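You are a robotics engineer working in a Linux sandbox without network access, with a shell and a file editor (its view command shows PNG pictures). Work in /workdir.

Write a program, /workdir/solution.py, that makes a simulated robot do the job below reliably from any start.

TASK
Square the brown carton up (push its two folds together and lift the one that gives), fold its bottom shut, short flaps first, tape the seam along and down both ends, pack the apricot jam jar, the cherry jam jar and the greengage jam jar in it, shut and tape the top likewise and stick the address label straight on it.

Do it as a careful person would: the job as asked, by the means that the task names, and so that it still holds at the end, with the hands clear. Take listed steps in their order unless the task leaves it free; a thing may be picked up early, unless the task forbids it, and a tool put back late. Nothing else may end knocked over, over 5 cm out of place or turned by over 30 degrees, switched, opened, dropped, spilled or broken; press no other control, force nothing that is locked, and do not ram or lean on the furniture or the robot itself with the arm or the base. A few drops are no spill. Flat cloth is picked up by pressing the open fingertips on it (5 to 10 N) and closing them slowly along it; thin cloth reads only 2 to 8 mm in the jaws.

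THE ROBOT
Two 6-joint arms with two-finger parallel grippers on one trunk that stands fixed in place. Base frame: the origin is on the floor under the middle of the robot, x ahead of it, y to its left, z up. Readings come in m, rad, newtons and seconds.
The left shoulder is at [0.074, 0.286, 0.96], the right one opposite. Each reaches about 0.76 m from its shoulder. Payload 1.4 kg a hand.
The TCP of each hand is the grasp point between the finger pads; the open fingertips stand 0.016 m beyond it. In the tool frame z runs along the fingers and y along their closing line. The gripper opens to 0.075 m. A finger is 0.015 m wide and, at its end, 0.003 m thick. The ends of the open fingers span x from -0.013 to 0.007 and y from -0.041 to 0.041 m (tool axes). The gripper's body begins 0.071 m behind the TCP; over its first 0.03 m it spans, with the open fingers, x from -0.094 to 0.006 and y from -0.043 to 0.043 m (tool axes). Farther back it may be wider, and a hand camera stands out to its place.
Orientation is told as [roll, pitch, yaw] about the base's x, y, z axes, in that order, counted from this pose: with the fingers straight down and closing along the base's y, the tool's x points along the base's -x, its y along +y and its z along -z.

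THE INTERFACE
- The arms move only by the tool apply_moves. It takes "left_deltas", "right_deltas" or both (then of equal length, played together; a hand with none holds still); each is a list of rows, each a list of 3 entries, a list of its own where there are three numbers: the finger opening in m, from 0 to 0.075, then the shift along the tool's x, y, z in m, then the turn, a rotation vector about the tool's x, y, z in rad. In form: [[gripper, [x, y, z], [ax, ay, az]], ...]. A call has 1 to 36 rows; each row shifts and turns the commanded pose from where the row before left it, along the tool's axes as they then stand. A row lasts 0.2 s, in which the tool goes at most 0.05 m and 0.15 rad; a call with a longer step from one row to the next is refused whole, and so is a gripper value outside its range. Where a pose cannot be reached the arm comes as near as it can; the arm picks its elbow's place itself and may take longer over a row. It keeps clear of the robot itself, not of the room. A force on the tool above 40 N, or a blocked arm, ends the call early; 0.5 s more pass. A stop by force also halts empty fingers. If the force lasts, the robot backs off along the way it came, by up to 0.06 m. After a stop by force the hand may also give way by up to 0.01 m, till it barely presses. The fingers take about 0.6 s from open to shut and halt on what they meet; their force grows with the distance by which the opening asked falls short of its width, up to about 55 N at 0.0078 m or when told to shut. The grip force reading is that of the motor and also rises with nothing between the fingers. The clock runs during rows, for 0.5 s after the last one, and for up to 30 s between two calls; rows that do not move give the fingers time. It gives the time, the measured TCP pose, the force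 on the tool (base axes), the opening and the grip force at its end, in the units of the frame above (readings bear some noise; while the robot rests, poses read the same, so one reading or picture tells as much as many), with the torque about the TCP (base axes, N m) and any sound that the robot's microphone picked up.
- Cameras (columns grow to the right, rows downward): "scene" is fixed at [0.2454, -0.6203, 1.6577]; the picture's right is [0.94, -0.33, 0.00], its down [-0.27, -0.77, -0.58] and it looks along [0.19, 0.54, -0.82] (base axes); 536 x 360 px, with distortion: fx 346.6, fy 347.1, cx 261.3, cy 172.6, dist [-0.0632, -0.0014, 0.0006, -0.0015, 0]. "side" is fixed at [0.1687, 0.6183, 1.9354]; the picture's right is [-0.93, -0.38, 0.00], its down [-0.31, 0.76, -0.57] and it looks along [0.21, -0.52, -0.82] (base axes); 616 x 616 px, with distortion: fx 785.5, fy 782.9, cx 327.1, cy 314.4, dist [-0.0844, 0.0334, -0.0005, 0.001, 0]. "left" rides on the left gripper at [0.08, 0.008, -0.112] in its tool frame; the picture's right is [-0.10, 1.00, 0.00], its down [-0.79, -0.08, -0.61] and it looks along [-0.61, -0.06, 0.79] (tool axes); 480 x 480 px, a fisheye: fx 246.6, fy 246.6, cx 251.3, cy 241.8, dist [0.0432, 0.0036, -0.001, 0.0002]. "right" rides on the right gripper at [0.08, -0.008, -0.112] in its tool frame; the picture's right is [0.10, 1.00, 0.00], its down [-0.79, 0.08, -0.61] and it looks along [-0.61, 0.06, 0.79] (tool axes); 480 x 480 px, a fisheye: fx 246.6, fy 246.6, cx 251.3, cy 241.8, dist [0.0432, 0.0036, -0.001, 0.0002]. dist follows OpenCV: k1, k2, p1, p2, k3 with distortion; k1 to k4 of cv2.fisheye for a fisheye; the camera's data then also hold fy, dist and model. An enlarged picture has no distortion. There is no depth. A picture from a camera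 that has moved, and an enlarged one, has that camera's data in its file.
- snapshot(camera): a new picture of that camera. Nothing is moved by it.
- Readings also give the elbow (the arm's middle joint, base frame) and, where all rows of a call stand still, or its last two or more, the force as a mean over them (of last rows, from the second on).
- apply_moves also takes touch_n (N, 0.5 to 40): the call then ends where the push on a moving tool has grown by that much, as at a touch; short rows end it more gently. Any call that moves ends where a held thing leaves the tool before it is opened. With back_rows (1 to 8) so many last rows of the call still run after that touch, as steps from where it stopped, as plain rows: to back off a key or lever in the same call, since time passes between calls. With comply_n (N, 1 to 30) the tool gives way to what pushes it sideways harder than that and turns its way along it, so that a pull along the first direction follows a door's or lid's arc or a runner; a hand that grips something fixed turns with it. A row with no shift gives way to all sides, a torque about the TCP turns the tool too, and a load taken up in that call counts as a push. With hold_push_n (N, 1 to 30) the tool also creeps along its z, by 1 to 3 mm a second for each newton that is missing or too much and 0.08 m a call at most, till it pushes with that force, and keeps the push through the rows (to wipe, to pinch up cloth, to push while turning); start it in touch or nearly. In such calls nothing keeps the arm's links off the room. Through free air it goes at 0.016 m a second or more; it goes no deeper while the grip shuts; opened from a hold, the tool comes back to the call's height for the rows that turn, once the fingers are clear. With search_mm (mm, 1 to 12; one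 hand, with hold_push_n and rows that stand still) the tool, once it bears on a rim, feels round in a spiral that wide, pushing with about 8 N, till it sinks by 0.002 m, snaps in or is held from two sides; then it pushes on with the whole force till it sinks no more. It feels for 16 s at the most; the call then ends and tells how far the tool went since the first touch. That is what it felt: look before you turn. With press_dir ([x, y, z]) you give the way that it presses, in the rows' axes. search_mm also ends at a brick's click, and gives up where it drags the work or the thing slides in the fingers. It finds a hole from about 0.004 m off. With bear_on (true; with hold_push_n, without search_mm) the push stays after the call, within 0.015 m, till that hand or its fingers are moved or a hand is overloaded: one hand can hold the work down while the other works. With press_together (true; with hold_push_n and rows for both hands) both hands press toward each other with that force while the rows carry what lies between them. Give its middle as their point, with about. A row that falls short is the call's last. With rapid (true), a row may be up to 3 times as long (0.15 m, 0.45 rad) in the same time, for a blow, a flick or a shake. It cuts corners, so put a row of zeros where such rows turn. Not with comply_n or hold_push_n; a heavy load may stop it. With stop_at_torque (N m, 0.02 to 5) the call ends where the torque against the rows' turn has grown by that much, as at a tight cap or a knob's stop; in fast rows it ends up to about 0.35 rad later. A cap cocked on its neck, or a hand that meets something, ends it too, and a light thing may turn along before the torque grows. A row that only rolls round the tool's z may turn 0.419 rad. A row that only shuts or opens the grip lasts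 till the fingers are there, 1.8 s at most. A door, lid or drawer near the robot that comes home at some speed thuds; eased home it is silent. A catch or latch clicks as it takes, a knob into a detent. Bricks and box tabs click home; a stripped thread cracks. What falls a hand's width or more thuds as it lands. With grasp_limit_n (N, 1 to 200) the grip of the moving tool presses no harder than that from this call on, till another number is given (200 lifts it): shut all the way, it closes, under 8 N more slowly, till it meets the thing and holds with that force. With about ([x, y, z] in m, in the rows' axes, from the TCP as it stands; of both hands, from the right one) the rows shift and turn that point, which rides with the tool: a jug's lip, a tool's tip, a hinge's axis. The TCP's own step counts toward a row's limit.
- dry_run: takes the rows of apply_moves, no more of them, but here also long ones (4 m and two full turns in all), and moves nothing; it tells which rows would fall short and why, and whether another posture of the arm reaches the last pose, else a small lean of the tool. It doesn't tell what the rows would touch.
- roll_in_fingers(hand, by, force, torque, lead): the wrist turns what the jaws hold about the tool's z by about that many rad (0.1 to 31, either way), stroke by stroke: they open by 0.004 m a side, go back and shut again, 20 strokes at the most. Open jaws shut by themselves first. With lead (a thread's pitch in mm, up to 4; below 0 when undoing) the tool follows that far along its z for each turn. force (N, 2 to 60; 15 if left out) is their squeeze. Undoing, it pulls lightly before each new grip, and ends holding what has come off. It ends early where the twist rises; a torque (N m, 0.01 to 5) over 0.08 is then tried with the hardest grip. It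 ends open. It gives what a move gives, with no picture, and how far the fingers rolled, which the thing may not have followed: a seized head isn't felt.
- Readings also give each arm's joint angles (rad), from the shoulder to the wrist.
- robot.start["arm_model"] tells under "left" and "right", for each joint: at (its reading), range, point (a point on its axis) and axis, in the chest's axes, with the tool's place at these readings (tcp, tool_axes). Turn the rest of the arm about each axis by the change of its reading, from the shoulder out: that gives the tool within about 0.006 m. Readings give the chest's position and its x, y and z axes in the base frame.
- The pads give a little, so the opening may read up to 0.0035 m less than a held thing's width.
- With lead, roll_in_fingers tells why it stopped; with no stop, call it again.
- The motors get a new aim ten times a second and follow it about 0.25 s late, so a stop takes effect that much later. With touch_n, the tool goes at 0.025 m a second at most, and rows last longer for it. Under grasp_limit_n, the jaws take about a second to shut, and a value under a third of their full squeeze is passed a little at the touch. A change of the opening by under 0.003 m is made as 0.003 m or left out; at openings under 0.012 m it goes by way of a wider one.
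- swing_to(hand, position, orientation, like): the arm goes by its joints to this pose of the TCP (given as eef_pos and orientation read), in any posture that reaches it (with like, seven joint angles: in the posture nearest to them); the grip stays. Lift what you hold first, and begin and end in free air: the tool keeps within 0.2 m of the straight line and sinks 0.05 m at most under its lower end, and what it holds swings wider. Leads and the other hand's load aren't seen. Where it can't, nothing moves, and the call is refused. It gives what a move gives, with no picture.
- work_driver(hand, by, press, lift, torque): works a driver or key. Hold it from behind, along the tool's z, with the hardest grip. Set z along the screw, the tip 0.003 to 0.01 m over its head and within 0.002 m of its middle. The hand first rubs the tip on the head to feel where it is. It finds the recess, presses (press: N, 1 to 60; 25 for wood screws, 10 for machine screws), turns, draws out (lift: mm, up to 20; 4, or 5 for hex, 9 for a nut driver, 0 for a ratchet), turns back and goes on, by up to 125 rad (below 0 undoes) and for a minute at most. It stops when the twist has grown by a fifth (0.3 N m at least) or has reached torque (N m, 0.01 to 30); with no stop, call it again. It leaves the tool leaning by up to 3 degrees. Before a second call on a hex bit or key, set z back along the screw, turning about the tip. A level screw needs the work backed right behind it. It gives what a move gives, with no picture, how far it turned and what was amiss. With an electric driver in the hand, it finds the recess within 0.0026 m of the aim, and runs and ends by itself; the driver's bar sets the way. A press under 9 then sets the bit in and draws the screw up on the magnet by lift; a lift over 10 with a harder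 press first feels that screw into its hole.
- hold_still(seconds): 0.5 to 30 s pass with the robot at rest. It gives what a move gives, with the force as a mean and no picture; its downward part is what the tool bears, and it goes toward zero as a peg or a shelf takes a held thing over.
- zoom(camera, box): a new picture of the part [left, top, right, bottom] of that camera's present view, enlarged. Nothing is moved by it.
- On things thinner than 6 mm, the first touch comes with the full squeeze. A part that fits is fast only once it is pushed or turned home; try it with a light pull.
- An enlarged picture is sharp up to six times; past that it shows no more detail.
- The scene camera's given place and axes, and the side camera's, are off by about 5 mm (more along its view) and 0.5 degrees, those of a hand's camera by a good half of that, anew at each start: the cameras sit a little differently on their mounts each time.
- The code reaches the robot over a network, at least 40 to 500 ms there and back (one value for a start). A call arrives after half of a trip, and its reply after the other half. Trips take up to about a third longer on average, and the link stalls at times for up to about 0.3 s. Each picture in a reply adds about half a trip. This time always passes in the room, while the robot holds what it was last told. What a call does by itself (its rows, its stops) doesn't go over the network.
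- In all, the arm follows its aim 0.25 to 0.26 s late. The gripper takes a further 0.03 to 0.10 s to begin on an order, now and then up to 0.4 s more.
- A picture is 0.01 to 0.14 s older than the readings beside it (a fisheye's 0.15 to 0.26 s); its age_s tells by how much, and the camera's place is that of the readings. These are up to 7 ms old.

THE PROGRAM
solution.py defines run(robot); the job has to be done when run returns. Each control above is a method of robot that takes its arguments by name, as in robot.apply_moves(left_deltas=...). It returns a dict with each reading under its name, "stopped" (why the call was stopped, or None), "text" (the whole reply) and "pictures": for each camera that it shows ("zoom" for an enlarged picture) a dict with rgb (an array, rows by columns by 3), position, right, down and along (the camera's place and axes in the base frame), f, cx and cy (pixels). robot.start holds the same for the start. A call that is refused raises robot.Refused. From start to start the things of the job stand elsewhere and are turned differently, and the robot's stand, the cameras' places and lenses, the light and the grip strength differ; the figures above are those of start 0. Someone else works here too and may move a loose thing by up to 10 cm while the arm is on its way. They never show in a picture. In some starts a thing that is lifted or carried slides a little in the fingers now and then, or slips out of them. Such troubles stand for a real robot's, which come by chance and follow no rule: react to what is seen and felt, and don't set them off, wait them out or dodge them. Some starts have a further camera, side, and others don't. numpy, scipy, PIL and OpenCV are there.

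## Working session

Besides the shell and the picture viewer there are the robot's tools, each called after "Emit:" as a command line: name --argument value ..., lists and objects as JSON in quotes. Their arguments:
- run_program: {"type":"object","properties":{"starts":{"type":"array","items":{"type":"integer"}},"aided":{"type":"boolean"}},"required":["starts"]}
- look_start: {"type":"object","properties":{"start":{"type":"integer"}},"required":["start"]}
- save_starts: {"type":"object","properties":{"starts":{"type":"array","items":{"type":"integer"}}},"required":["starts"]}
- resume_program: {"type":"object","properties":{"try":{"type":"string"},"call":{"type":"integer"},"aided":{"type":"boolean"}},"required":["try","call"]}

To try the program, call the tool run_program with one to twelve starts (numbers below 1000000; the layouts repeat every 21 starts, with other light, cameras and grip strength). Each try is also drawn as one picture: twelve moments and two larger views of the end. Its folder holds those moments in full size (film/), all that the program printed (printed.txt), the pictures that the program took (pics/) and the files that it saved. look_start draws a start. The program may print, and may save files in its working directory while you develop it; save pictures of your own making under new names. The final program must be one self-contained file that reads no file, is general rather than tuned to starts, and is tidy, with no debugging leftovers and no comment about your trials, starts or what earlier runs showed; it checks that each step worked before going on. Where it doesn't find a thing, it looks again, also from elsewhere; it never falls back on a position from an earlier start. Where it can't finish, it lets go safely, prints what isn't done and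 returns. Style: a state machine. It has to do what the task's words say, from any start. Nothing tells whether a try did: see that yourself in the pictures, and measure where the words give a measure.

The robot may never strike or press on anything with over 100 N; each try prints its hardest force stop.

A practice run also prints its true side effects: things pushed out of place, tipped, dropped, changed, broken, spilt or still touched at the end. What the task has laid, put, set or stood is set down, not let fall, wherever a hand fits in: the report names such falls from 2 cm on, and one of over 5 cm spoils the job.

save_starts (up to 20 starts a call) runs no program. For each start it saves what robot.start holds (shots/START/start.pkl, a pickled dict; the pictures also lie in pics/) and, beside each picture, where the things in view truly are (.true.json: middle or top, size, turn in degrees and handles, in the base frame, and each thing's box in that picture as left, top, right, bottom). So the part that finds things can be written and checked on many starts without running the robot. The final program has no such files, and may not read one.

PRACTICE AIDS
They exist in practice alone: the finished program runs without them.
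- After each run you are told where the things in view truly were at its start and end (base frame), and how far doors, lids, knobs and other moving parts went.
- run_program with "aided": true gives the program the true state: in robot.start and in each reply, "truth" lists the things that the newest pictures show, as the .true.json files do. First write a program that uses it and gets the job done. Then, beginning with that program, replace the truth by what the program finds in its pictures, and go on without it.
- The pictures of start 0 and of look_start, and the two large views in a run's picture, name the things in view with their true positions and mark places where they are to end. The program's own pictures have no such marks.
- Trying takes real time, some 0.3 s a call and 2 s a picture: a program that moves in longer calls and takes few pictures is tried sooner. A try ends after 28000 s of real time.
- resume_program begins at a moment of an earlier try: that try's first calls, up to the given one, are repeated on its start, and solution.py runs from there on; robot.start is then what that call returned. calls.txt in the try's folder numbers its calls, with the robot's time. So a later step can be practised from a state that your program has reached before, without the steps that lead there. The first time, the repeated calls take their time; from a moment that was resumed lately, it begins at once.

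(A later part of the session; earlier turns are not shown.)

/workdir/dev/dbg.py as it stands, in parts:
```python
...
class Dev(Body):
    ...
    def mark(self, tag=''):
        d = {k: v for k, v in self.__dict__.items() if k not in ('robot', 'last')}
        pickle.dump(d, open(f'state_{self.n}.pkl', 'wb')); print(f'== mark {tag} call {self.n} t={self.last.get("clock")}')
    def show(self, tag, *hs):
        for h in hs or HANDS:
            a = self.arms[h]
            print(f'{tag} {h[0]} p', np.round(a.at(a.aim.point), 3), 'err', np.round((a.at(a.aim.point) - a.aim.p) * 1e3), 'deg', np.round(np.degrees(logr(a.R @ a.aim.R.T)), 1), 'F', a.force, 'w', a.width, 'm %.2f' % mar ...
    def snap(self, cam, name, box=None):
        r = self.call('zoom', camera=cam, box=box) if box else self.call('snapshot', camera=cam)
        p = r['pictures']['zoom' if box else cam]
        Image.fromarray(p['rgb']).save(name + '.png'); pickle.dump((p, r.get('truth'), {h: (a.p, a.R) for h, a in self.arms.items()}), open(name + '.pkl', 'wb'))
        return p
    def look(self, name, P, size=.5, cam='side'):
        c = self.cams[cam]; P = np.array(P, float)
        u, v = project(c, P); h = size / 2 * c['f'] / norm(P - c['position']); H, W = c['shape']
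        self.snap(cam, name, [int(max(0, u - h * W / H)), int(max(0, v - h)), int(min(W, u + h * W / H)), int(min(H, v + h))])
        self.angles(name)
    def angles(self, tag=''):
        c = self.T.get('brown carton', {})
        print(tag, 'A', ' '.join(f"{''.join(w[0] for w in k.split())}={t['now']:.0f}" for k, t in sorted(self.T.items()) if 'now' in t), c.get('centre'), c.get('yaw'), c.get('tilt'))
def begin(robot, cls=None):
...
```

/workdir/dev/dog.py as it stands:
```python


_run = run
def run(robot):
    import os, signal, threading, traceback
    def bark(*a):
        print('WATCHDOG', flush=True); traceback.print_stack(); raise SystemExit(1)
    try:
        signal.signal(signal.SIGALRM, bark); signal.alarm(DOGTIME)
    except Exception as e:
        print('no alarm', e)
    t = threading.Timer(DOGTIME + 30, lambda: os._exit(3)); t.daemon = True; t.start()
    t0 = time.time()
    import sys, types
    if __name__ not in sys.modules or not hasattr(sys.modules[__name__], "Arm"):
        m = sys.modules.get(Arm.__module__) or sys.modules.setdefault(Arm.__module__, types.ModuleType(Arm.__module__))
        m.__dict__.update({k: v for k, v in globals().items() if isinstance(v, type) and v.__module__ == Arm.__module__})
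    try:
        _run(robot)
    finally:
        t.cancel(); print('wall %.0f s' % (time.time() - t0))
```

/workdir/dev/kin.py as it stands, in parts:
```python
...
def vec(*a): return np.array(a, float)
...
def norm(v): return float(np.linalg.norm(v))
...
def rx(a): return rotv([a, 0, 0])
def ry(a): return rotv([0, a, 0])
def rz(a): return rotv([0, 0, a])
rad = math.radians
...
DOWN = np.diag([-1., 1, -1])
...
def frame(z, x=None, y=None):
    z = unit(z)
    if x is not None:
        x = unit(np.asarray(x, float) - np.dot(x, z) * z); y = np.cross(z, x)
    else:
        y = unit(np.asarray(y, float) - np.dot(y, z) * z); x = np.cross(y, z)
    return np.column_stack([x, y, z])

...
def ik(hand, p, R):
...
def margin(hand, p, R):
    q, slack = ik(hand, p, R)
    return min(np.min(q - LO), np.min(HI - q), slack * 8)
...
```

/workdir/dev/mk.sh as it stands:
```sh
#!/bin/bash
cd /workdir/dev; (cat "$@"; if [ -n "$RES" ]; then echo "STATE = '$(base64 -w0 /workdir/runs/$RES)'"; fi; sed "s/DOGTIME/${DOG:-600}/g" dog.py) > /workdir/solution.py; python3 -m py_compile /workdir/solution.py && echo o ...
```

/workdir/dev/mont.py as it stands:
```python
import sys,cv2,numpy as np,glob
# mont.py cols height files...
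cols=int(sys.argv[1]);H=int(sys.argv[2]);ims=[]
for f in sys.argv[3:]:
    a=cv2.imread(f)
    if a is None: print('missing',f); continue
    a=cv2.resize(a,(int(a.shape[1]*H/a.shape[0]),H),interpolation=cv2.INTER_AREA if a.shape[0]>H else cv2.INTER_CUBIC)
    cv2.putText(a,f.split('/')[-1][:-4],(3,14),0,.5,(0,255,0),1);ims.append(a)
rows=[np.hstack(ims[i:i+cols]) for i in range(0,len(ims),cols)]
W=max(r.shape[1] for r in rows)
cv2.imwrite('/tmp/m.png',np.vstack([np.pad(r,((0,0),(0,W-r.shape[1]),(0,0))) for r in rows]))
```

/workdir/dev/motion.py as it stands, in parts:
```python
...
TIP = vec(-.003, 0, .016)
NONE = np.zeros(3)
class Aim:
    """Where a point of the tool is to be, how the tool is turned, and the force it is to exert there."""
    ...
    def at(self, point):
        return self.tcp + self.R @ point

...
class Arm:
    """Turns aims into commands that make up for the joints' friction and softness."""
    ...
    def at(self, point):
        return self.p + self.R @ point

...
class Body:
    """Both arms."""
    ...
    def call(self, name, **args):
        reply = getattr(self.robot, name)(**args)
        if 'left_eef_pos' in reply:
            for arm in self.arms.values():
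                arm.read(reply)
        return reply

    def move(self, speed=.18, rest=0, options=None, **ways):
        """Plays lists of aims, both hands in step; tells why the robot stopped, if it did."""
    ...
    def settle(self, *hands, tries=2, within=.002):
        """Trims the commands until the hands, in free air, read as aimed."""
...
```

Emit:
run_program --starts '[0]' --aided true

```text
start 0: the program ran to its end; ended at 54 s after 42 calls; force stops 0; side effects: parcel label feed is still touched; picture: runs/010_start0/film.png
truly, at the start (base frame, m): brown carton middle [0.526, 0.044, 0.742], turned -85.0 degrees; apricot jam jar middle [0.411, -0.336, 0.782], turned -78.0 degrees; brown carton inside top [0.484, 0.04, 0.819], turned -85.0 degrees; cherry jam jar middle [0.433, -0.443, 0.782], turned -78.0 degrees; greengage jam jar middle [0.505, -0.372, 0.782], turned -78.0 degrees; address label middle [0.41, 0.26, 0.815], turned -100.0 degrees; brown carton left bottom flap middle [0.441, 0.066, 0.749], turned to 0.0 degrees (shut 90.0, open 0.0); brown carton front bottom flap middle [0.44, 0.036, 0.742], turned to 0.0 degrees (shut 90.0, open 0.0); label feeder middle [0.436, 0.255, 0.777], turned -100.0 degrees; jam board middle [0.461, -0.381, 0.746], turned -78.0 degrees; brown carton back bottom flap middle [0.454, -0.113, 0.751], turned to 0.0 degrees (shut 90.0, open 0.0); brown carton left wall middle [0.523, 0.074, 0.749], turned to 2.0 degrees (shut 90.0, open 0.0); brown carton right bottom flap middle [0.46, -0.143, 0.744], turned to -0.0 degrees (shut 90.0, open 0.0); brown carton back wall middle [0.54, -0.106, 0.751], turned to 178.0 degrees (shut 90.0, open 0.0); brown carton left top flap middle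 [0.605, 0.081, 0.749], turned to 0.0 degrees (shut 90.0, open 0.0); brown carton front top flap middle [0.612, 0.052, 0.742], turned to 0.0 degrees (shut 90.0, open 0.0)
truly, at the end (base frame, m): brown carton middle [0.523, 0.075, 0.742], turned -86.0 degrees; apricot jam jar middle [0.411, -0.336, 0.782], turned -78.0 degrees; brown carton inside top [0.481, 0.072, 0.818], turned -86.0 degrees; cherry jam jar middle [0.433, -0.443, 0.782], turned -78.0 degrees; greengage jam jar middle [0.505, -0.372, 0.782], turned -78.0 degrees; address label middle [0.411, 0.264, 0.815], turned -98.0 degrees; brown carton left wall middle [0.521, 0.105, 0.748], turned to 2.0 degrees (shut 90.0, open 0.0); brown carton right wall middle [0.537, -0.105, 0.744], turned to 2.0 degrees (shut 90.0, open 0.0); brown carton left bottom flap middle [0.438, 0.099, 0.748], turned to 0.0 degrees (shut 90.0, open 0.0); brown carton back wall middle [0.534, -0.075, 0.751], turned to 178.0 degrees (shut 90.0, open 0.0); brown carton front bottom flap middle [0.437, 0.068, 0.742], turned to 0.0 degrees (shut 90.0, open 0.0); brown carton right bottom flap middle [0.454, -0.111, 0.744], turned to -0.0 degrees (shut 90.0, open 0.0); brown carton left top flap middle [0.603, 0.111, 0.748], turned to -0.3 degrees (shut 90.0, open 0.0); brown carton back bottom flap middle [0.448, -0.081, 0.751], turned to 0.0 degrees (shut 90.0, open 0.0); label feeder middle [0.437, 0.26, 0.777], turned -98.0 degrees; brown carton back top flap middle [0.62, -0.068, 0.751], turned to 0.5 degrees (shut 90.0, open 0.0)
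truly, parts that move: brown carton left bottom flap turns from 90 (shut) to 0 (open) degrees: 0 at the start, 0 to 0 on the way, 0 at the end; brown carton front bottom flap turns from 90 (shut) to 0 (open) degrees: 0 at the start, 0 to 0 on the way, 0 at the end; brown carton back bottom flap turns from 90 (shut) to 0 (open) degrees: 0 at the start, 0 to 0 on the way, 0 at the end; brown carton left wall turns from 90 (shut) to 0 (open) degrees: 2 at the start, 2 to 2 on the way, 2 at the end; brown carton right bottom flap turns from 90 (shut) to 0 (open) degrees: -0 at the start, -0 to -0 on the way, -0 at the end; brown carton back wall turns from 90 (shut) to 0 (open) degrees: 178 at the start, 178 to 178 on the way, 178 at the end; brown carton left top flap turns from 90 (shut) to 0 (open) degrees: 0 at the start, -0.3 to 0 on the way, -0.3 at the end; brown carton front top flap turns from 90 (shut) to 0 (open) degrees: 0 at the start, 0 to 0.7 on the way, 0.7 at the end
 [0.523, 0.075, 0.742] -86.0 0
lift l p [0.509 0.08  0.768] err [ -5. -69.  15.] deg [-10.8  -0.6  -4.4] F [-2.1  0.1  0.5] w 0.0751 m 0.64
lift r p [ 0.534 -0.137  0.791] err [-11.  73.  11.] deg [11.4  1.1  5.4] F [ 0.1 -0.4 -1.1] w 0.0748 m 0.61
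V2 A bbf=0 btf=0 bw=178 fbf=0 ftf=1 lbf=0 ltf=-0 lw=2 rbf=-0 [0.523, 0.075, 0.742] -86.0 0
down l p [0.521 0.19  0.752] err [ 6. -5. 18.] deg [-1.  -1.6  0.2] F [-0.3 -0.5 11. ] w 0.0745 m 0.72
down r p [ 0.545 -0.192  0.744] err [ 3.  2. 10.] deg [ 0.  -1.   0.5] F [ 0.9 -0.3  1.4] w 0.0748 m 0.67
hover l p [0.518 0.191 0.757] err [ 3. -1.  1.] deg [ 0.1 -0.7 -0.1] F [ 3.5 -1.5  0.5] w 0.0748 m 0.70
hover r p [ 0.541 -0.192  0.753] err [-1. -1.  2.] deg [-0.  0.  0.] F [-2.4 -0.4  0.9] w 0.0748 m 0.66
in l p [0.504 0.117 0.767] err [-12. -63.  11.] deg [-9.7  1.3 -3.7] F [-1.3  0.4 -0.7] w 0.0751 m 0.67
in r p [ 0.533 -0.107  0.767] err [-8. 72. 16.] deg [10.7  0.2  5.7] F [-3.2 -0.9  0.2] w 0.0748 m 0.65
 A bbf=0 btf=0 bw=178 fbf=0 ftf=1 lbf=0 ltf=-0 lw=2 rbf=-0 [0.523, 0.075, 0.742] -86.0 0
lift l p [0.505 0.116 0.767] err [-10. -64.  11.] deg [-10.1   1.1  -3.8] F [0.6 0.1 0.9] w 0.0751 m 0.67
lift r p [ 0.535 -0.104  0.795] err [-6. 75. 13.] deg [11.6  0.1  5.7] F [ 0.   0.5 -0.9] w 0.0748 m 0.61
V3 A bbf=0 btf=0 bw=178 fbf=0 ftf=1 lbf=0 ltf=-0 lw=2 rbf=-0 [0.523, 0.075, 0.742] -86.0 0
down l p [0.523 0.195 0.746] err [ 9.  0. 12.] deg [-1.3 -1.6 -0.5] F [ 1.9 -0.2  1.7] w 0.0748 m 0.72
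down r p [ 0.543 -0.188  0.74 ] err [1. 6. 6.] deg [ 1.6 -0.4  0.4] F [-2.3 -0.2  4.5] w 0.0748 m 0.67
hover l p [0.52  0.194 0.75 ] err [ 5.  2. -1.] deg [ 0.7 -1.   0.1] F [ 8.7  0.1 -1.9] w 0.0751 m 0.70
hover r p [ 0.547 -0.19   0.755] err [6. 1. 3.] deg [ 0.2 -1.2 -0. ] F [-2.5 -0.4  0.1] w 0.0748 m 0.65
in l p [0.5   0.115 0.76 ] err [-16. -65.   9.] deg [-9.7  2.  -3.8] F [-3.1  0.8  0.2] w 0.0751 m 0.68
in r p [ 0.538 -0.108  0.77 ] err [-3. 71. 18.] deg [10.9 -0.8  5.6] F [-1.7 -0.7  0.3] w 0.0748 m 0.65
 A bbf=0 btf=0 bw=178 fbf=0 ftf=1 lbf=0 ltf=-0 lw=2 rbf=-0 [0.523, 0.075, 0.742] -86.0 0
lift l p [0.5   0.112 0.761] err [-16. -67.  11.] deg [-10.3   2.1  -3.9] F [-0.7 -1.1  0.3] w 0.0751 m 0.68
lift r p [ 0.537 -0.106  0.796] err [-4. 73. 15.] deg [11.4 -0.4  5.5] F [-0.4 -0.7 -2. ] w 0.0748 m 0.61
V4 A bbf=0 btf=0 bw=178 fbf=0 ftf=1 lbf=0 ltf=-0 lw=2 rbf=-0 [0.523, 0.075, 0.742] -86.0 0
c0 A bbf=0 btf=0 bw=178 fbf=0 ftf=1 lbf=0 ltf=-0 lw=2 rbf=-0 [0.523, 0.075, 0.742] -86.0 0
== mark  call 42 t=None
wall 108 s
```

```bash
cd /workdir/dev; head -18 ../runs/010_start0/printed.txt; python3 mont.py 3 400 ../runs/010_start0/{V1l,V1r,V1s}.png
```

```text
down l p [0.519 0.165 0.741] err [4. 1. 7.] deg [-0.4 -1.2 -0.4] F [-0.4  0.4  4.9] w 0.0748 m 0.67
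down r p [ 0.548 -0.23   0.739] err [-2.  0.  5.] deg [-0.2  0.7  0.1] F [-1.5 -0.5  4.7] w 0.0 m 0.62
hover l p [0.517 0.16  0.745] err [ 1. -0.  2.] deg [ 0.3 -0.3 -0. ] F [-0.1  0.6  2. ] w 0.0751 m 0.66
hover r p [ 0.551 -0.227  0.741] err [ 1.  0. -1.] deg [ 0.  -0.   0.2] F [ 3.  -0.3  1. ] w 0.0 m 0.61
in l p [0.517 0.14  0.744] err [ 0. -9.  1.] deg [-0.3 -0.2 -0.6] F [-2.7 11.4 -0.4] w 0.0751 m 0.63
in r p [ 0.549 -0.209  0.741] err [ 0.  6. -1.] deg [ 0.7 -0.3  0.5] F [ -0.2 -11.3  -1.7] w 0.0 m 0.61
 A bbf=0 btf=0 bw=178 fbf=0 ftf=0 lbf=0 ltf=0 lw=2 rbf=-0 [0.526, 0.044, 0.742] -85.0 0
lift l p [0.517 0.14  0.744] err [ 0. -9.  1.] deg [-0.2 -0.2 -0.6] F [-2.6 11.1  0.6] w 0.0751 m 0.63
lift r p [ 0.546 -0.208  0.766] err [-3.  7. -6.] deg [0.5 0.7 0.6] F [  0.1 -10.   -2.6] w 0.0 m 0.58
V1 A bbf=0 btf=1 bw=178 fbf=0 ftf=1 lbf=0 ltf=-0 lw=2 rbf=-0 rw=2 [0.525, 0.043, 0.749] -85.0 4
down l p [0.515 0.161 0.751] err [ 2. -2. 17.] deg [-0.5 -0.1  0.1] F [-1.8  0.3  8.7] w 0.0748 m 0.70
down r p [ 0.545 -0.222  0.74 ] err [-2.  3.  6.] deg [ 0.5 -0.4 -0.2] F [-0.9 -0.2  4.2] w 0.0748 m 0.65
hover l p [0.514 0.159 0.753] err [ 2. -1. -0.] deg [ 0.  -0.3 -0. ] F [4.7 0.9 0.5] w 0.0751 m 0.67
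hover r p [ 0.546 -0.22   0.751] err [-0.  2.  1.] deg [0.3 0.1 0.6] F [-0.6 -0.1 -1.4] w 0.0748 m 0.64
in l p [0.508 0.081 0.768] err [ -5. -68.  14.] deg [-10.4  -0.6  -4.2] F [-0.9  1.2  0.5] w 0.0751 m 0.64
in r p [ 0.535 -0.139  0.761] err [-10.  71.  11.] deg [10.7  1.1  5.3] F [-0.3  0.  -0.8] w 0.0748 m 0.64
 A bbf=0 btf=0 bw=178 fbf=0 ftf=1 lbf=0 ltf=-0 lw=2 rbf=-0 rw=2 [0.523, 0.075, 0.742] -86.0 0
lift l p [0.509 0.08  0.768] err [ -5. -69.  15.] deg [-10.8  -0.6  -4.4] F [-2.1  0.1  0.5] w 0.0751 m 0.64
```

View /tmp/m.png

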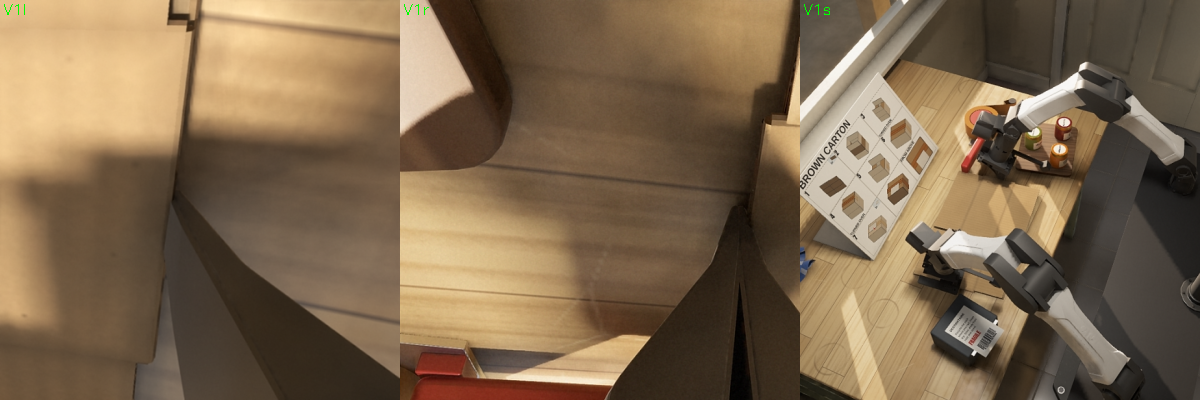

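```bash
cd /workdir/dev; cat > e1.py <<'E'
def run(robot):
    b = begin(robot)
    def geo():
        T = b.T; c = vec(*T['brown carton']['centre']); yaw = rad(T['brown carton']['yaw']); c[2] = .74
        e = vec(math.cos(yaw), math.sin(yaw), 0); return c - e*.105, c + e*.255, e, rz(yaw + math.pi/2)
    pl, pr, e, Q = geo(); f = Q @ X
    t = .7
    RL = frame(f*math.sin(t) - Z*math.cos(t), x=e)
    lowf = vec(-.002, .039 * np.sign(RL[:, 1] @ -f), .016)
    s = pl + e*.125 - f*.124
    L = lambda p, F=NONE: Aim(p, RL, .075, F, lowf)
    R = lambda p, F=NONE, t=.3: Aim(p, Q @ rx(t) @ ry(-.3) @ DOWN, 0, F, TIP)
    b.move(left=[L(s - f*.02 + Z*z) for z in (.15, .03)], right=[R(pr + e*.02 + Z*z) for z in (.15, .03)])
    b.move(left=L(s - f*.02 - Z*.006), right=R(pr + e*.02 - Z*.006), speed=.06); b.show('down')
    zl, zr = b.left.at(lowf)[2] - .7395, b.right.at(TIP)[2] - .7395
    s = s + Z*(zl + .0065); pr = pr + Z*zr
    b.move(left=L(s - f*.015), speed=.05); b.settle('left', within=.001); b.show('hover', 'left')
    b.move(left=L(s + f*.014), speed=.03); b.show('in', 'left'); b.angles()
    b.look('a0', s, .12); b.snap('left', 'a1'); b.snap('side', 'a2')
    p = b.left.at(lowf)
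    b.move(left=L(p - Z*.003, -Z*8), speed=.04); b.show('press', 'left'); b.angles()
    b.mark()
    pl, pr2, e, Q = geo(); pr = pr2 + Z*zr
    b.move(right=R(pr + e*.003 + Z*.001, -e*3), speed=.04); b.show('in')
    for k, a in enumerate((8, 16, 24)):
        r = pr + e*.003 - e*.15*(1 - math.cos(rad(a))) + Z*.15*math.sin(rad(a))
        b.move(right=R(r, -e*4 + Z), speed=.05); b.show(f'a{a}'); b.angles()
    b.look('b0', (pl + pr)/2); b.mark()
    b.move(right=[R(r + e*.03 - Z*.01)], speed=.04); b.angles('rel'); b.call('hold_still', seconds=3); b.angles('rel')
E
DOG=300 ./mk.sh kin.py motion.py dbg.py e1.py
```

```text
ok
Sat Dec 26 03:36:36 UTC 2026
```

Emit:
run_program --starts '[0]' --aided true

```text
start 0: the program ran to its end; ended at 27 s after 17 calls; force stops 1, the hardest at 40 N; side effects: none; picture: runs/011_start0/film.png
truly, at the start (base frame, m): brown carton middle [0.526, 0.044, 0.742], turned -85.0 degrees; apricot jam jar middle [0.411, -0.336, 0.782], turned -78.0 degrees; brown carton inside top [0.484, 0.04, 0.819], turned -85.0 degrees; cherry jam jar middle [0.433, -0.443, 0.782], turned -78.0 degrees; greengage jam jar middle [0.505, -0.372, 0.782], turned -78.0 degrees; address label middle [0.41, 0.26, 0.815], turned -100.0 degrees; brown carton left bottom flap middle [0.441, 0.066, 0.749], turned to 0.0 degrees (shut 90.0, open 0.0); brown carton front bottom flap middle [0.44, 0.036, 0.742], turned to 0.0 degrees (shut 90.0, open 0.0); label feeder middle [0.436, 0.255, 0.777], turned -100.0 degrees; jam board middle [0.461, -0.381, 0.746], turned -78.0 degrees; brown carton back bottom flap middle [0.454, -0.113, 0.751], turned to 0.0 degrees (shut 90.0, open 0.0); brown carton left wall middle [0.523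, 0.074, 0.749], turned to 2.0 degrees (shut 90.0, open 0.0); brown carton right bottom flap middle [0.46, -0.143, 0.744], turned to -0.0 degrees (shut 90.0, open 0.0); brown carton back wall middle [0.54, -0.106, 0.751], turned to 178.0 degrees (shut 90.0, open 0.0); brown carton left top flap middle [0.605, 0.081, 0.749], turned to 0.0 degrees (shut 90.0, open 0.0); brown carton front top flap middle [0.612, 0.052, 0.742], turned to 0.0 degrees (shut 90.0, open 0.0)
truly, at the end (base frame, m): brown carton middle [0.534, 0.054, 0.742], turned -88.0 degrees; apricot jam jar middle [0.411, -0.336, 0.782], turned -78.0 degrees; brown carton inside top [0.492, 0.052, 0.819], turned -88.0 degrees; cherry jam jar middle [0.433, -0.443, 0.782], turned -78.0 degrees; greengage jam jar middle [0.505, -0.372, 0.782], turned -78.0 degrees; address label middle [0.41, 0.26, 0.815], turned -100.0 degrees; brown carton front bottom flap middle [0.448, 0.05, 0.742], turned to -0.0 degrees (shut 90.0, open 0.0); brown carton left bottom flap middle [0.451, 0.081, 0.748], turned to -0.0 degrees (shut 90.0, open 0.0); brown carton back bottom flap middle [0.454, -0.099, 0.751], turned to 0.0 degrees (shut 90.0, open 0.0); brown carton right wall middle [0.541, -0.126, 0.744], turned to 2.0 degrees (shut 90.0, open 0.0); brown carton left wall middle [0.533, 0.084, 0.748], turned to 2.0 degrees (shut 90.0, open 0.0); brown carton back wall middle [0.54, -0.096, 0.751], turned to 178.0 degrees (shut 90.0, open 0.0); brown carton right top flap middle [0.624, -0.123, 0.744], turned to -0.1 degrees (shut 90.0, open 0.0); brown carton right bottom flap middle [0.459, -0.129, 0.744], turned to -0.0 degrees (shut 90.0, open 0.0); brown carton back top flap middle [0.626, -0.093, 0.75],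 turned to 0.5 degrees (shut 90.0, open 0.0); jam board middle [0.461, -0.381, 0.746], turned -78.0 degrees
truly, parts that move: brown carton left bottom flap turns from 90 (shut) to 0 (open) degrees: 0 at the start, 0 to 0 on the way, -0 at the end; brown carton front bottom flap turns from 90 (shut) to 0 (open) degrees: 0 at the start, -0.1 to 0 on the way, -0 at the end; brown carton back bottom flap turns from 90 (shut) to 0 (open) degrees: 0 at the start, 0 to 0 on the way, 0 at the end; brown carton left wall turns from 90 (shut) to 0 (open) degrees: 2 at the start, 2 to 2 on the way, 2 at the end; brown carton right bottom flap turns from 90 (shut) to 0 (open) degrees: -0 at the start, -0 to -0 on the way, -0 at the end; brown carton back wall turns from 90 (shut) to 0 (open) degrees: 178 at the start, 178 to 178 on the way, 178 at the end; brown carton left top flap turns from 90 (shut) to 0 (open) degrees: 0 at the start, 0 to 0 on the way, 0 at the end; brown carton front top flap turns from 90 (shut) to 0 (open) degrees: 0 at the start, 0 to 0 on the way, 0 at the end
[2] stopped in row 4 (left hand): the force on the tool passed its limit at 40 N (the readings are from after the stop); the commanded pose is now the measured one []
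down l p [0.391 0.013 0.778] err [0. 0. 0.] deg [0. 0. 0.] F [-2.   1.7  4.8] w 0.0748 m 0.02
down r p [ 0.543 -0.235  0.755] err [0. 0. 0.] deg [0. 0. 0.] F [1.6 1.  0.5] w 0.0 m 0.59
hover l p [0.381 0.024 0.745] err [-8. 12. -5.] deg [ 10.9   0.5 -13.2] F [-0.5  0.5  0.6] w 0.0751 m -0.28
in l p [0.41  0.024 0.746] err [-8.  9. -5.] deg [  8.4   0.7 -10.7] F [-0.9  1.5  1.1] w 0.0751 m -0.22
 A bbf=0 btf=0 bw=178 fbf=-0 ftf=0 lbf=-0 lw=2 rbf=-0 [0.528, 0.043, 0.742] -85.0 0
a0 A bbf=0 btf=0 bw=178 fbf=-0 ftf=0 lbf=-0 lw=2 rbf=-0 [0.528, 0.043, 0.742] -85.0 0
press l p [0.403 0.026 0.74 ] err [-7.  3. -3.] deg [ 5.9  0.  -9.9] F [ 0.9 -1.3  8.8] w 0.0745 m -0.22
 A bbf=0 btf=0 bw=178 fbf=-0 lbf=-0 ltf=0 lw=2 rbf=-0 [0.528, 0.043, 0.742] -85.0 0
== mark  call 10 t=16.2
in l p [0.403 0.026 0.74 ] err [-8.  3. -3.] deg [ 5.9  0.  -9.9] F [-0.4 -1.4  7.2] w 0.0745 m -0.22
in r p [ 0.547 -0.202  0.75 ] err [-3. 12.  7.] deg [0.8 0.3 0.9] F [ 2.1 -1.1 -0.4] w 0.0 m 0.61
a8 l p [0.403 0.026 0.74 ] err [-8.  3. -3.] deg [ 5.9  0.  -9.9] F [ 1.3 -1.2  7.5] w 0.0745 m -0.22
a8 r p [ 0.551 -0.192  0.777] err [ 1. 20. 14.] deg [ 2.5 -0.6  1.2] F [-0.2 -0.1 -1.1] w 0.0 m 0.59
 A bbf=0 btf=0 bw=178 fbf=-0 ftf=0 lbf=-0 ltf=0 lw=2 rbf=-0 [0.534, 0.054, 0.742] -88.0 0
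a16 l p [0.403 0.026 0.74 ] err [-8.  3. -3.] deg [ 5.9  0.1 -9.9] F [ 1.1 -1.1  6.1] w 0.0745 m -0.22
a16 r p [ 0.55  -0.188  0.797] err [-0. 21. 14.] deg [ 2.6 -0.4  1.3] F [-1.   0.  -1.4] w 0.0 m 0.57
 A bbf=0 btf=0 bw=178 fbf=-0 ftf=0 lbf=-0 ltf=0 lw=2 rbf=-0 [0.534, 0.054, 0.742] -88.0 0
a24 l p [0.403 0.026 0.74 ] err [-8.  3. -3.] deg [ 5.9  0.1 -9.9] F [ 2.  -1.6  5.4] w 0.0745 m -0.22
a24 r p [ 0.549 -0.178  0.816] err [-0. 23. 13.] deg [ 2.9 -0.2  1.4] F [ 0.2  0.  -1.6] w 0.0 m 0.55
 A bbf=0 btf=0 bw=178 fbf=-0 ftf=0 lbf=-0 ltf=0 lw=2 rbf=-0 [0.534, 0.054, 0.742] -88.0 0
b0 A bbf=0 btf=0 bw=178 fbf=-0 ftf=0 lbf=-0 ltf=0 lw=2 rbf=-0 [0.534, 0.054, 0.742] -88.0 0
== mark  call 15 t=None
rel A bbf=0 btf=0 bw=178 fbf=-0 ftf=0 lbf=-0 lw=2 rbf=-0 [0.534, 0.054, 0.742] -88.0 0
rel A bbf=0 btf=0 bw=178 fbf=-0 ftf=0 lbf=-0 lw=2 rbf=-0 [0.534, 0.054, 0.742] -88.0 0
wall 47 s
```

```bash
cd /workdir/dev; cat > mock.py <<'E'
"""Runs /workdir/solution.py on an ideal arm with a frozen world: catches python errors and unreachable poses."""
import sys, os, pickle, json, glob, numpy as np, types
start = int(sys.argv[1]) if len(sys.argv) > 1 else 0
os.makedirs('/tmp/mock', exist_ok=True); os.chdir('/tmp/mock')
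m = types.ModuleType('solution'); sys.modules['solution'] = m
exec(compile(open('/workdir/solution.py').read(), 'solution.py', 'exec'), m.__dict__)
S = pickle.load(open(f'/workdir/shots/{start}/start.pkl', 'rb')); T = {}
for f in glob.glob(f'/workdir/shots/{start}/pics/*.true.json'):
    for t in json.load(open(f))['things']: T[t['name']] = t
T.setdefault('red tape gun', {'name': 'red tape gun', 'centre': [.67, -.344, .769], 'yaw': -90., 'handles': [[.653, -.251, .769]]})
S['truth'] = list(T.values())
worst = {}
oc = m.Arm.command
def cmd(self, aim):
    mg = m.margin(self.hand, aim.tcp, aim.R)
    if mg < worst.get(self.hand, (9,))[0]: worst[self.hand] = (mg, np.round(m.ik(self.hand, aim.tcp, aim.R)[0], 2), np.round(aim.tcp, 3))
    return oc(self, aim)
m.Arm.command = cmd
om = m.Body.move
def move(self, *a, **k):
    worst.clear(); r = om(self, *a, **k)
    for h, w in worst.items():
        if w[0] < .06: print(f'!!! MARGIN line {sys._getframe(1).f_lineno} {sys._getframe(1).f_code.co_name}', h, w)
    return r
m.Body.move = move
oi = m.Arm.read
def read(self, r):
    oi(self, r)
    if hasattr(self, 'aim'):
        self.p, self.R, self.q, self.width = self.aim.tcp, self.aim.R, self.q_aim, self.aim.grip
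m.Arm.read = read
m.Dev.show = m.Dev.angles = lambda *a, **k: None
class R:
    start = S; t = 0
    class Refused(Exception): pass
    def rep(s, **k): return {**S, 'text': '', 'clock': round(R.t, 1), **k}
    def apply_moves(s, **k):
        for h in m.HANDS:
            for g, d, w in k.get(h + '_deltas', []): assert np.linalg.norm(d) <= .05 and np.linalg.norm(w) <= .15 and 0 <= g <= .075
        R.t += .7 + .2 * max(len(k.get(h + '_deltas', [])) for h in m.HANDS); return s.rep()
    def zoom(s, camera, box): return s.rep(pictures={'zoom': S['pictures'][camera]})
    def __getattr__(s, n): return lambda **k: s.rep()
m.run(R()); print('sim time', R.t)
E
sed -i 's/x=e)/x=-e)/' e1.py; DOG=300 ./mk.sh kin.py motion.py dbg.py e1.py; timeout 60 python3 mock.py
```

```text
ok
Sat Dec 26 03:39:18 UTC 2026
[1] None ['']
[2] None ['']
[3] None ['']
[4] None ['']
[8] None ['']
== mark  call 8 t=10.7
[9] None ['']
[10] None ['']
[11] None ['']
[12] None ['']
== mark  call 13 t=15.9
[14] None ['']
wall 1 s
sim time 17.6
```

```bash
cd /workdir/dev; sed -i "s/'text': ''/'text': 'clock'/" mock.py
```

```text
(no output)
```

Emit:
run_program --starts '[0]' --aided true

```text
start 0: the program ran to its end; ended at 26 s after 17 calls; force stops 0; side effects: parcel left bottom is still touched; picture: runs/012_start0/film.png
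truly, at the start (base frame, m): brown carton middle [0.526, 0.044, 0.742], turned -85.0 degrees; apricot jam jar middle [0.411, -0.336, 0.782], turned -78.0 degrees; brown carton inside top [0.484, 0.04, 0.819], turned -85.0 degrees; cherry jam jar middle [0.433, -0.443, 0.782], turned -78.0 degrees; greengage jam jar middle [0.505, -0.372, 0.782], turned -78.0 degrees; address label middle [0.41, 0.26, 0.815], turned -100.0 degrees; brown carton left bottom flap middle [0.441, 0.066, 0.749], turned to 0.0 degrees (shut 90.0, open 0.0); brown carton front bottom flap middle [0.44, 0.036, 0.742], turned to 0.0 degrees (shut 90.0, open 0.0); label feeder middle [0.436, 0.255, 0.777], turned -100.0 degrees; jam board middle [0.461, -0.381, 0.746], turned -78.0 degrees; brown carton back bottom flap middle [0.454, -0.113, 0.751], turned to 0.0 degrees (shut 90.0, open 0.0); brown carton left wall middle [0.523, 0.074, 0.749], turned to 2.0 degrees (shut 90.0, open 0.0); brown carton right bottom flap middle [0.46, -0.143, 0.744], turned to -0.0 degrees (shut 90.0, open 0.0); brown carton back wall middle [0.54, -0.106, 0.751], turned to 178.0 degrees (shut 90.0, open 0.0); brown carton left top flap middle [0.605, 0.081, 0.749], turned to 0.0 degrees (shut 90.0, open 0.0); brown carton front top flap middle [0.612, 0.052, 0.742], turned to 0.0 degrees (shut 90.0, open 0.0)
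truly, at the end (base frame, m): brown carton middle [0.525, 0.046, 0.742], turned -84.0 degrees; apricot jam jar middle [0.411, -0.336, 0.782], turned -78.0 degrees; brown carton inside top [0.483, 0.042, 0.819], turned -84.0 degrees; cherry jam jar middle [0.433, -0.443, 0.782], turned -78.0 degrees; greengage jam jar middle [0.505, -0.372, 0.782], turned -78.0 degrees; address label middle [0.41, 0.26, 0.815], turned -100.0 degrees; brown carton front bottom flap middle [0.439, 0.038, 0.742], turned to -0.1 degrees (shut 90.0, open 0.0); brown carton left bottom flap middle [0.44, 0.068, 0.748], turned to 0.5 degrees (shut 90.0, open 0.0); brown carton left wall middle [0.522, 0.076, 0.748], turned to 2.0 degrees (shut 90.0, open 0.0); brown carton right wall middle [0.542, -0.133, 0.744], turned to 2.0 degrees (shut 90.0, open 0.0); brown carton back bottom flap middle [0.453, -0.111, 0.751], turned to 0.0 degrees (shut 90.0, open 0.0); brown carton right bottom flap middle [0.46, -0.141, 0.744], turned to -0.0 degrees (shut 90.0, open 0.0); brown carton back wall middle [0.539, -0.103, 0.751], turned to 178.0 degrees (shut 90.0, open 0.0); brown carton back top flap middle [0.625, -0.094, 0.751], turned to 0.5 degrees (shut 90.0, open 0.0); brown carton front top flap middle [0.611, 0.055, 0.742], turned to 0.0 degrees (shut 90.0, open 0.0); brown carton left top flap middle [0.604, 0.085, 0.748], turned to 0.0 degrees (shut 90.0, open 0.0)
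truly, parts that move: brown carton left bottom flap turns from 90 (shut) to 0 (open) degrees: 0 at the start, 0 to 0.6 on the way, 0.5 at the end; brown carton front bottom flap turns from 90 (shut) to 0 (open) degrees: 0 at the start, -0.2 to 0 on the way, -0.1 at the end; brown carton back bottom flap turns from 90 (shut) to 0 (open) degrees: 0 at the start, 0 to 0 on the way, 0 at the end; brown carton left wall turns from 90 (shut) to 0 (open) degrees: 2 at the start, 2 to 2 on the way, 2 at the end; brown carton right bottom flap turns from 90 (shut) to 0 (open) degrees: -0 at the start, -0 to -0 on the way, -0 at the end; brown carton back wall turns from 90 (shut) to 0 (open) degrees: 178 at the start, 178 to 178 on the way, 178 at the end; brown carton left top flap turns from 90 (shut) to 0 (open) degrees: 0 at the start, 0 to 0 on the way, 0 at the end; brown carton front top flap turns from 90 (shut) to 0 (open) degrees: 0 at the start, 0 to 0 on the way, 0 at the end
down l p [0.382 0.014 0.743] err [-2.  2.  9.] deg [ 1.2 -0.3 -0.4] F [-2.5  0.6  5.6] w 0.0748 m 0.95
down r p [ 0.55  -0.229  0.74 ] err [0. 1. 6.] deg [0.2 0.2 0.2] F [-1.5 -2.3  5.8] w 0.0 m 0.62
hover l p [0.389 0.01  0.751] err [ 0. -2.  1.] deg [-0.   0.1 -0.4] F [ 0.4 -0.4 -2.4] w 0.0751 m 0.95
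in l p [0.419 0.012 0.757] err [ 1. -2.  8.] deg [-0.7 -0.3 -0.1] F [-0.9  1.6  1.5] w 0.0751 m 0.97
 A bbf=0 btf=0 bw=178 fbf=0 ftf=0 lbf=0 ltf=0 lw=2 rbf=-0 [0.526, 0.044, 0.742] -85.0 0
a0 A bbf=0 btf=0 bw=178 fbf=0 ftf=0 lbf=0 ltf=0 lw=2 rbf=-0 [0.526, 0.044, 0.742] -85.0 0
press l p [0.413 0.01  0.753] err [-6. -2. -1.] deg [-0.8  1.8 -1. ] F [0.  0.2 2.7] w 0.0748 m 0.97
 A bbf=0 btf=0 bw=178 fbf=-0 ftf=0 lbf=0 lw=2 rbf=-0 [0.526, 0.044, 0.742] -85.0 0
== mark  call 10 t=14.3
in l p [0.413 0.011 0.753] err [-7. -1. -2.] deg [-0.7  2.1 -1. ] F [-1.2  0.5  5.7] w 0.0748 m 0.97
in r p [ 0.548 -0.21   0.741] err [-0.  3. -0.] deg [0.  0.  0.5] F [ 2.3 -3.   0.7] w 0.0 m 0.62
a8 l p [0.412 0.012 0.753] err [-7.  0. -1.] deg [-0.3  2.2 -0.9] F [-0.1  1.8  5.9] w 0.0748 m 0.97
a8 r p [ 0.546 -0.208  0.752] err [ -3.   3. -10.] deg [0.3 0.8 0.2] F [ 1.4 -3.  -2.1] w 0.0 m 0.61
 A bbf=0 btf=0 bw=178 fbf=-0 ftf=0 lbf=1 ltf=0 lw=2 rbf=-0 [0.525, 0.046, 0.742] -84.0 0
a16 l p [0.412 0.012 0.753] err [-7.  0. -1.] deg [-0.3  2.2 -0.9] F [-1.4  1.4  4.7] w 0.0748 m 0.97
a16 r p [ 0.546 -0.188  0.783] err [-2. 19.  1.] deg [2.7 0.5 1.4] F [-0.6 -0.1 -1.2] w 0.0 m 0.59
 A bbf=0 btf=0 bw=178 fbf=-0 ftf=0 lbf=0 ltf=0 lw=2 rbf=-0 [0.525, 0.046, 0.742] -84.0 0
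a24 l p [0.412 0.012 0.753] err [-7.  0. -1.] deg [-0.3  2.2 -0.9] F [-0.9  1.3  4.8] w 0.0748 m 0.97
a24 r p [ 0.546 -0.18   0.802] err [-2. 20.  0.] deg [3.1 0.6 1.5] F [-0.4  0.2 -0.3] w 0.0 m 0.56
 A bbf=0 btf=0 bw=178 fbf=-0 ftf=0 lbf=0 ltf=0 lw=2 rbf=-0 [0.525, 0.046, 0.742] -84.0 0
b0 A bbf=0 btf=0 bw=178 fbf=-0 ftf=0 lbf=0 ltf=0 lw=2 rbf=-0 [0.525, 0.046, 0.742] -84.0 0
== mark  call 15 t=None
rel A bbf=0 btf=0 bw=178 fbf=-0 ftf=0 lbf=0 ltf=0 lw=2 rbf=-0 [0.525, 0.046, 0.742] -84.0 0
rel A bbf=0 btf=0 bw=178 fbf=-0 ftf=0 lbf=0 ltf=0 lw=2 rbf=-0 [0.525, 0.046, 0.742] -84.0 0
wall 50 s
```

```bash
cd /workdir/dev; cat > e1.py <<'E'
def run(robot):
    b = begin(robot)
    def geo():
        T = b.T; c = vec(*T['brown carton']['centre']); yaw = rad(T['brown carton']['yaw']); c[2] = .74
        e = vec(math.cos(yaw), math.sin(yaw), 0); return c - e*.105, c + e*.255, e, rz(yaw + math.pi/2)
    PADL = vec(-.003, .0375, .016)
    pl, pr, e, Q = geo()
    L = lambda p, f=NONE: Aim(p, Q @ rx(-.3) @ ry(-.2) @ DOWN, .075, f, PADL)
    R = lambda p, f=NONE: Aim(p + e*.005, Q @ rx(.15) @ ry(-.3) @ DOWN, 0, f, TIP)
    b.move(left=[L(pl - e*.02 + Z*z) for z in (.15, .03)], right=[R(pr + e*.015 + Z*z) for z in (.15, .03)])
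    b.move(left=L(pl - e*.02 - Z*.004), right=R(pr + e*.015 - Z*.004), speed=.06); b.show('down')
    zl, zr = b.left.at(b.left.aim.point)[2] - .7395, b.right.at(b.right.aim.point)[2] - .7395
    pl = pl + Z*zl; pr = pr + Z*zr
    b.move(left=[L(pl), L(pl, e*8)], right=[R(pr), R(pr, -e*8)], speed=.05); b.show('in'); b.angles()
    b.move(right=R(pr + Z*.015, -e*8 + Z), speed=.04); b.show('lift'); b.angles()
    b.mark()
    for F in (13, 16, 19, 22, 25, 28):
        s = b.move(left=L(pl, e*F - Z), right=R(pr + Z*.015, -e*F + Z), speed=.02, options=dict(comply_n=30)); b.show(f'F{F}'); b.angles()
        if s or b.T['left wall']['now'] > 4: break
    b.look('c0', (pl + pr)/2); b.mark()
E
DOG=300 ./mk.sh kin.py motion.py dbg.py e1.py; timeout 60 python3 mock.py
```

```text
ok
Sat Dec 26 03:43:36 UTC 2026
== mark  call 4 t=8.6
== mark  call 11 t=17.8
wall 0 s
sim time 17.8
```

Emit:
run_program --starts '[0]' --aided true

```text
start 0: the program ran to its end; ended at 18 s after 11 calls; force stops 0; side effects: none; picture: runs/013_start0/film.png
truly, at the start (base frame, m): brown carton middle [0.526, 0.044, 0.742], turned -85.0 degrees; apricot jam jar middle [0.411, -0.336, 0.782], turned -78.0 degrees; brown carton inside top [0.484, 0.04, 0.819], turned -85.0 degrees; cherry jam jar middle [0.433, -0.443, 0.782], turned -78.0 degrees; greengage jam jar middle [0.505, -0.372, 0.782], turned -78.0 degrees; address label middle [0.41, 0.26, 0.815], turned -100.0 degrees; brown carton left bottom flap middle [0.441, 0.066, 0.749], turned to 0.0 degrees (shut 90.0, open 0.0); brown carton front bottom flap middle [0.44, 0.036, 0.742], turned to 0.0 degrees (shut 90.0, open 0.0); label feeder middle [0.436, 0.255, 0.777], turned -100.0 degrees; jam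 board middle [0.461, -0.381, 0.746], turned -78.0 degrees; brown carton back bottom flap middle [0.454, -0.113, 0.751], turned to 0.0 degrees (shut 90.0, open 0.0); brown carton left wall middle [0.523, 0.074, 0.749], turned to 2.0 degrees (shut 90.0, open 0.0); brown carton right bottom flap middle [0.46, -0.143, 0.744], turned to -0.0 degrees (shut 90.0, open 0.0); brown carton back wall middle [0.54, -0.106, 0.751], turned to 178.0 degrees (shut 90.0, open 0.0); brown carton left top flap middle [0.605, 0.081, 0.749], turned to 0.0 degrees (shut 90.0, open 0.0); brown carton front top flap middle [0.612, 0.052, 0.742], turned to 0.0 degrees (shut 90.0, open 0.0)
truly, at the end (base frame, m): brown carton middle [0.531, 0.082, 0.742], turned -88.0 degrees; apricot jam jar middle [0.411, -0.336, 0.782], turned -78.0 degrees; brown carton inside top [0.489, 0.081, 0.818], turned -88.0 degrees; cherry jam jar middle [0.433, -0.443, 0.782], turned -78.0 degrees; greengage jam jar middle [0.505, -0.372, 0.782], turned -78.0 degrees; address label middle [0.41, 0.26, 0.815], turned -100.0 degrees; brown carton back bottom flap middle [0.451, -0.071, 0.751], turned to 0.0 degrees (shut 90.0, open 0.0); brown carton back wall middle [0.537, -0.067, 0.751], turned to 178.0 degrees (shut 90.0, open 0.0); brown carton back top flap middle [0.623, -0.064, 0.751], turned to 0.2 degrees (shut 90.0, open 0.0); brown carton front bottom flap middle [0.445, 0.079, 0.742], turned to 0.0 degrees (shut 90.0, open 0.0); brown carton left wall middle [0.53, 0.112, 0.748], turned to 2.0 degrees (shut 90.0, open 0.0); brown carton left bottom flap middle [0.448, 0.109, 0.748], turned to 0.0 degrees (shut 90.0, open 0.0); brown carton front top flap middle [0.617, 0.086, 0.742], turned to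 0.0 degrees (shut 90.0, open 0.0); brown carton left top flap middle [0.612, 0.116, 0.748], turned to 0.0 degrees (shut 90.0, open 0.0); label feeder middle [0.436, 0.255, 0.777], turned -100.0 degrees; jam board middle [0.461, -0.381, 0.746], turned -78.0 degrees
truly, parts that move: brown carton left bottom flap turns from 90 (shut) to 0 (open) degrees: 0 at the start, 0 to 0 on the way, 0 at the end; brown carton front bottom flap turns from 90 (shut) to 0 (open) degrees: 0 at the start, 0 to 0 on the way, 0 at the end; brown carton back bottom flap turns from 90 (shut) to 0 (open) degrees: 0 at the start, 0 to 0 on the way, 0 at the end; brown carton left wall turns from 90 (shut) to 0 (open) degrees: 2 at the start, 2 to 2 on the way, 2 at the end; brown carton right bottom flap turns from 90 (shut) to 0 (open) degrees: -0 at the start, -0 to -0 on the way, -0 at the end; brown carton back wall turns from 90 (shut) to 0 (open) degrees: 178 at the start, 178 to 178 on the way, 178 at the end; brown carton left top flap turns from 90 (shut) to 0 (open) degrees: 0 at the start, 0 to 0 on the way, 0 at the end; brown carton front top flap turns from 90 (shut) to 0 (open) degrees: 0 at the start, 0 to 0 on the way, 0 at the end
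 [-6.9 -2.1 -3. ] F [-1.1 -0.1 -0.8] w 0.0751 m 0.62
in r p [ 0.539 -0.173  0.745] err [-9. 42.  4.] deg [5.6 1.6 2.7] F [ 0.5 -0.9 -0.3] w 0.0 m 0.62
 A bbf=0 btf=0 bw=178 fbf=0 ftf=0 lbf=0 ltf=0 lw=2 rbf=-0 [0.531, 0.082, 0.742] -88.0 0
lift l p [0.523 0.103 0.772] err [  6. -46.  21.] deg [-7.1 -2.5 -3. ] F [-0.1  0.6 -0.2] w 0.0751 m 0.62
lift r p [ 0.541 -0.172  0.755] err [-8. 43.  0.] deg [6.1 1.7 2.7] F [ 0.8  0.  -1.2] w 0.0 m 0.61
 A bbf=0 btf=0 bw=178 fbf=0 ftf=0 lbf=0 ltf=0 lw=2 rbf=-0 [0.531, 0.082, 0.742] -88.0 0
== mark  call 4 t=8.7
F13 l p [0.521 0.073 0.778] err [  5. -75.  27.] deg [-12.   -3.2  -5. ] F [-0.5  0.4 -0.2] w 0.0751 m 0.62
F13 r p [ 0.534 -0.14   0.766] err [-15.  75.  10.] deg [11.4  2.3  5.1] F [ 0.4  0.7 -1.3] w 0.0 m 0.61
 A bbf=0 btf=0 bw=178 fbf=0 ftf=0 lbf=0 ltf=0 lw=2 rbf=-0 [0.531, 0.082, 0.742] -88.0 0
F16 l p [0.518 0.055 0.783] err [  1. -93.  32.] deg [-15.3  -3.1  -6.7] F [-0.9  1.4 -0.3] w 0.0751 m 0.62
F16 r p [ 0.528 -0.122  0.77 ] err [-21.  93.  14.] deg [14.6  3.1  6.4] F [ 0.8 -0.6 -0.6] w 0.0 m 0.61
 A bbf=0 btf=0 bw=178 fbf=0 ftf=0 lbf=0 ltf=0 lw=2 rbf=-0 [0.531, 0.082, 0.742] -88.0 0
F19 l p [0.518 0.037 0.79 ] err [   1. -112.   39.] deg [-18.7  -3.6  -8.3] F [-1.7  1.2 -0.5] w 0.0751 m 0.62
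F19 r p [ 0.521 -0.104  0.774] err [-28. 111.  19.] deg [17.7  4.2  7.8] F [ 0.2 -0.2 -1.4] w 0.0 m 0.61
 A bbf=0 btf=0 bw=178 fbf=0 ftf=0 lbf=0 ltf=0 lw=2 rbf=-0 [0.531, 0.082, 0.742] -88.0 0
F22 l p [0.515 0.018 0.797] err [  -2. -130.   46.] deg [-21.9  -3.8 -10. ] F [-1.5  0.6 -0.7] w 0.0751 m 0.62
F22 r p [ 0.514 -0.087  0.779] err [-34. 128.  24.] deg [20.6  5.1  9.2] F [ 0.4  0.1 -0.1] w 0.0 m 0.61
 A bbf=0 btf=0 bw=178 fbf=0 ftf=0 lbf=0 ltf=0 lw=2 rbf=-0 [0.531, 0.082, 0.742] -88.0 0
F25 l p [0.511 0.001 0.805] err [  -6. -148.   54.] deg [-24.8  -4.  -11.8] F [-1.3  0.6 -0.7] w 0.0751 m 0.62
F25 r p [ 0.506 -0.071  0.785] err [-42. 144.  29.] deg [23.4  6.3 10.5] F [ 0.   0.2 -0.7] w 0.0 m 0.61
 A bbf=0 btf=0 bw=178 fbf=0 ftf=0 lbf=0 ltf=0 lw=2 rbf=-0 [0.531, 0.082, 0.742] -88.0 0
F28 l p [ 0.507 -0.016  0.813] err [ -10. -164.   62.] deg [-28.   -4.2 -13.9] F [-0.8 -0.3 -0.3] w 0.0751 m 0.62
F28 r p [ 0.499 -0.055  0.791] err [-50. 160.  36.] deg [26.7  7.3 12. ] F [ 0.8 -0.1 -1.6] w 0.0 m 0.61
 A bbf=0 btf=0 bw=178 fbf=0 ftf=0 lbf=0 ltf=0 lw=2 rbf=-0 [0.531, 0.082, 0.742] -88.0 0
c0 A bbf=0 btf=0 bw=178 fbf=0 ftf=0 lbf=0 ltf=0 lw=2 rbf=-0 [0.531, 0.082, 0.742] -88.0 0
== mark  call 11 t=None
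wall 39 s
```

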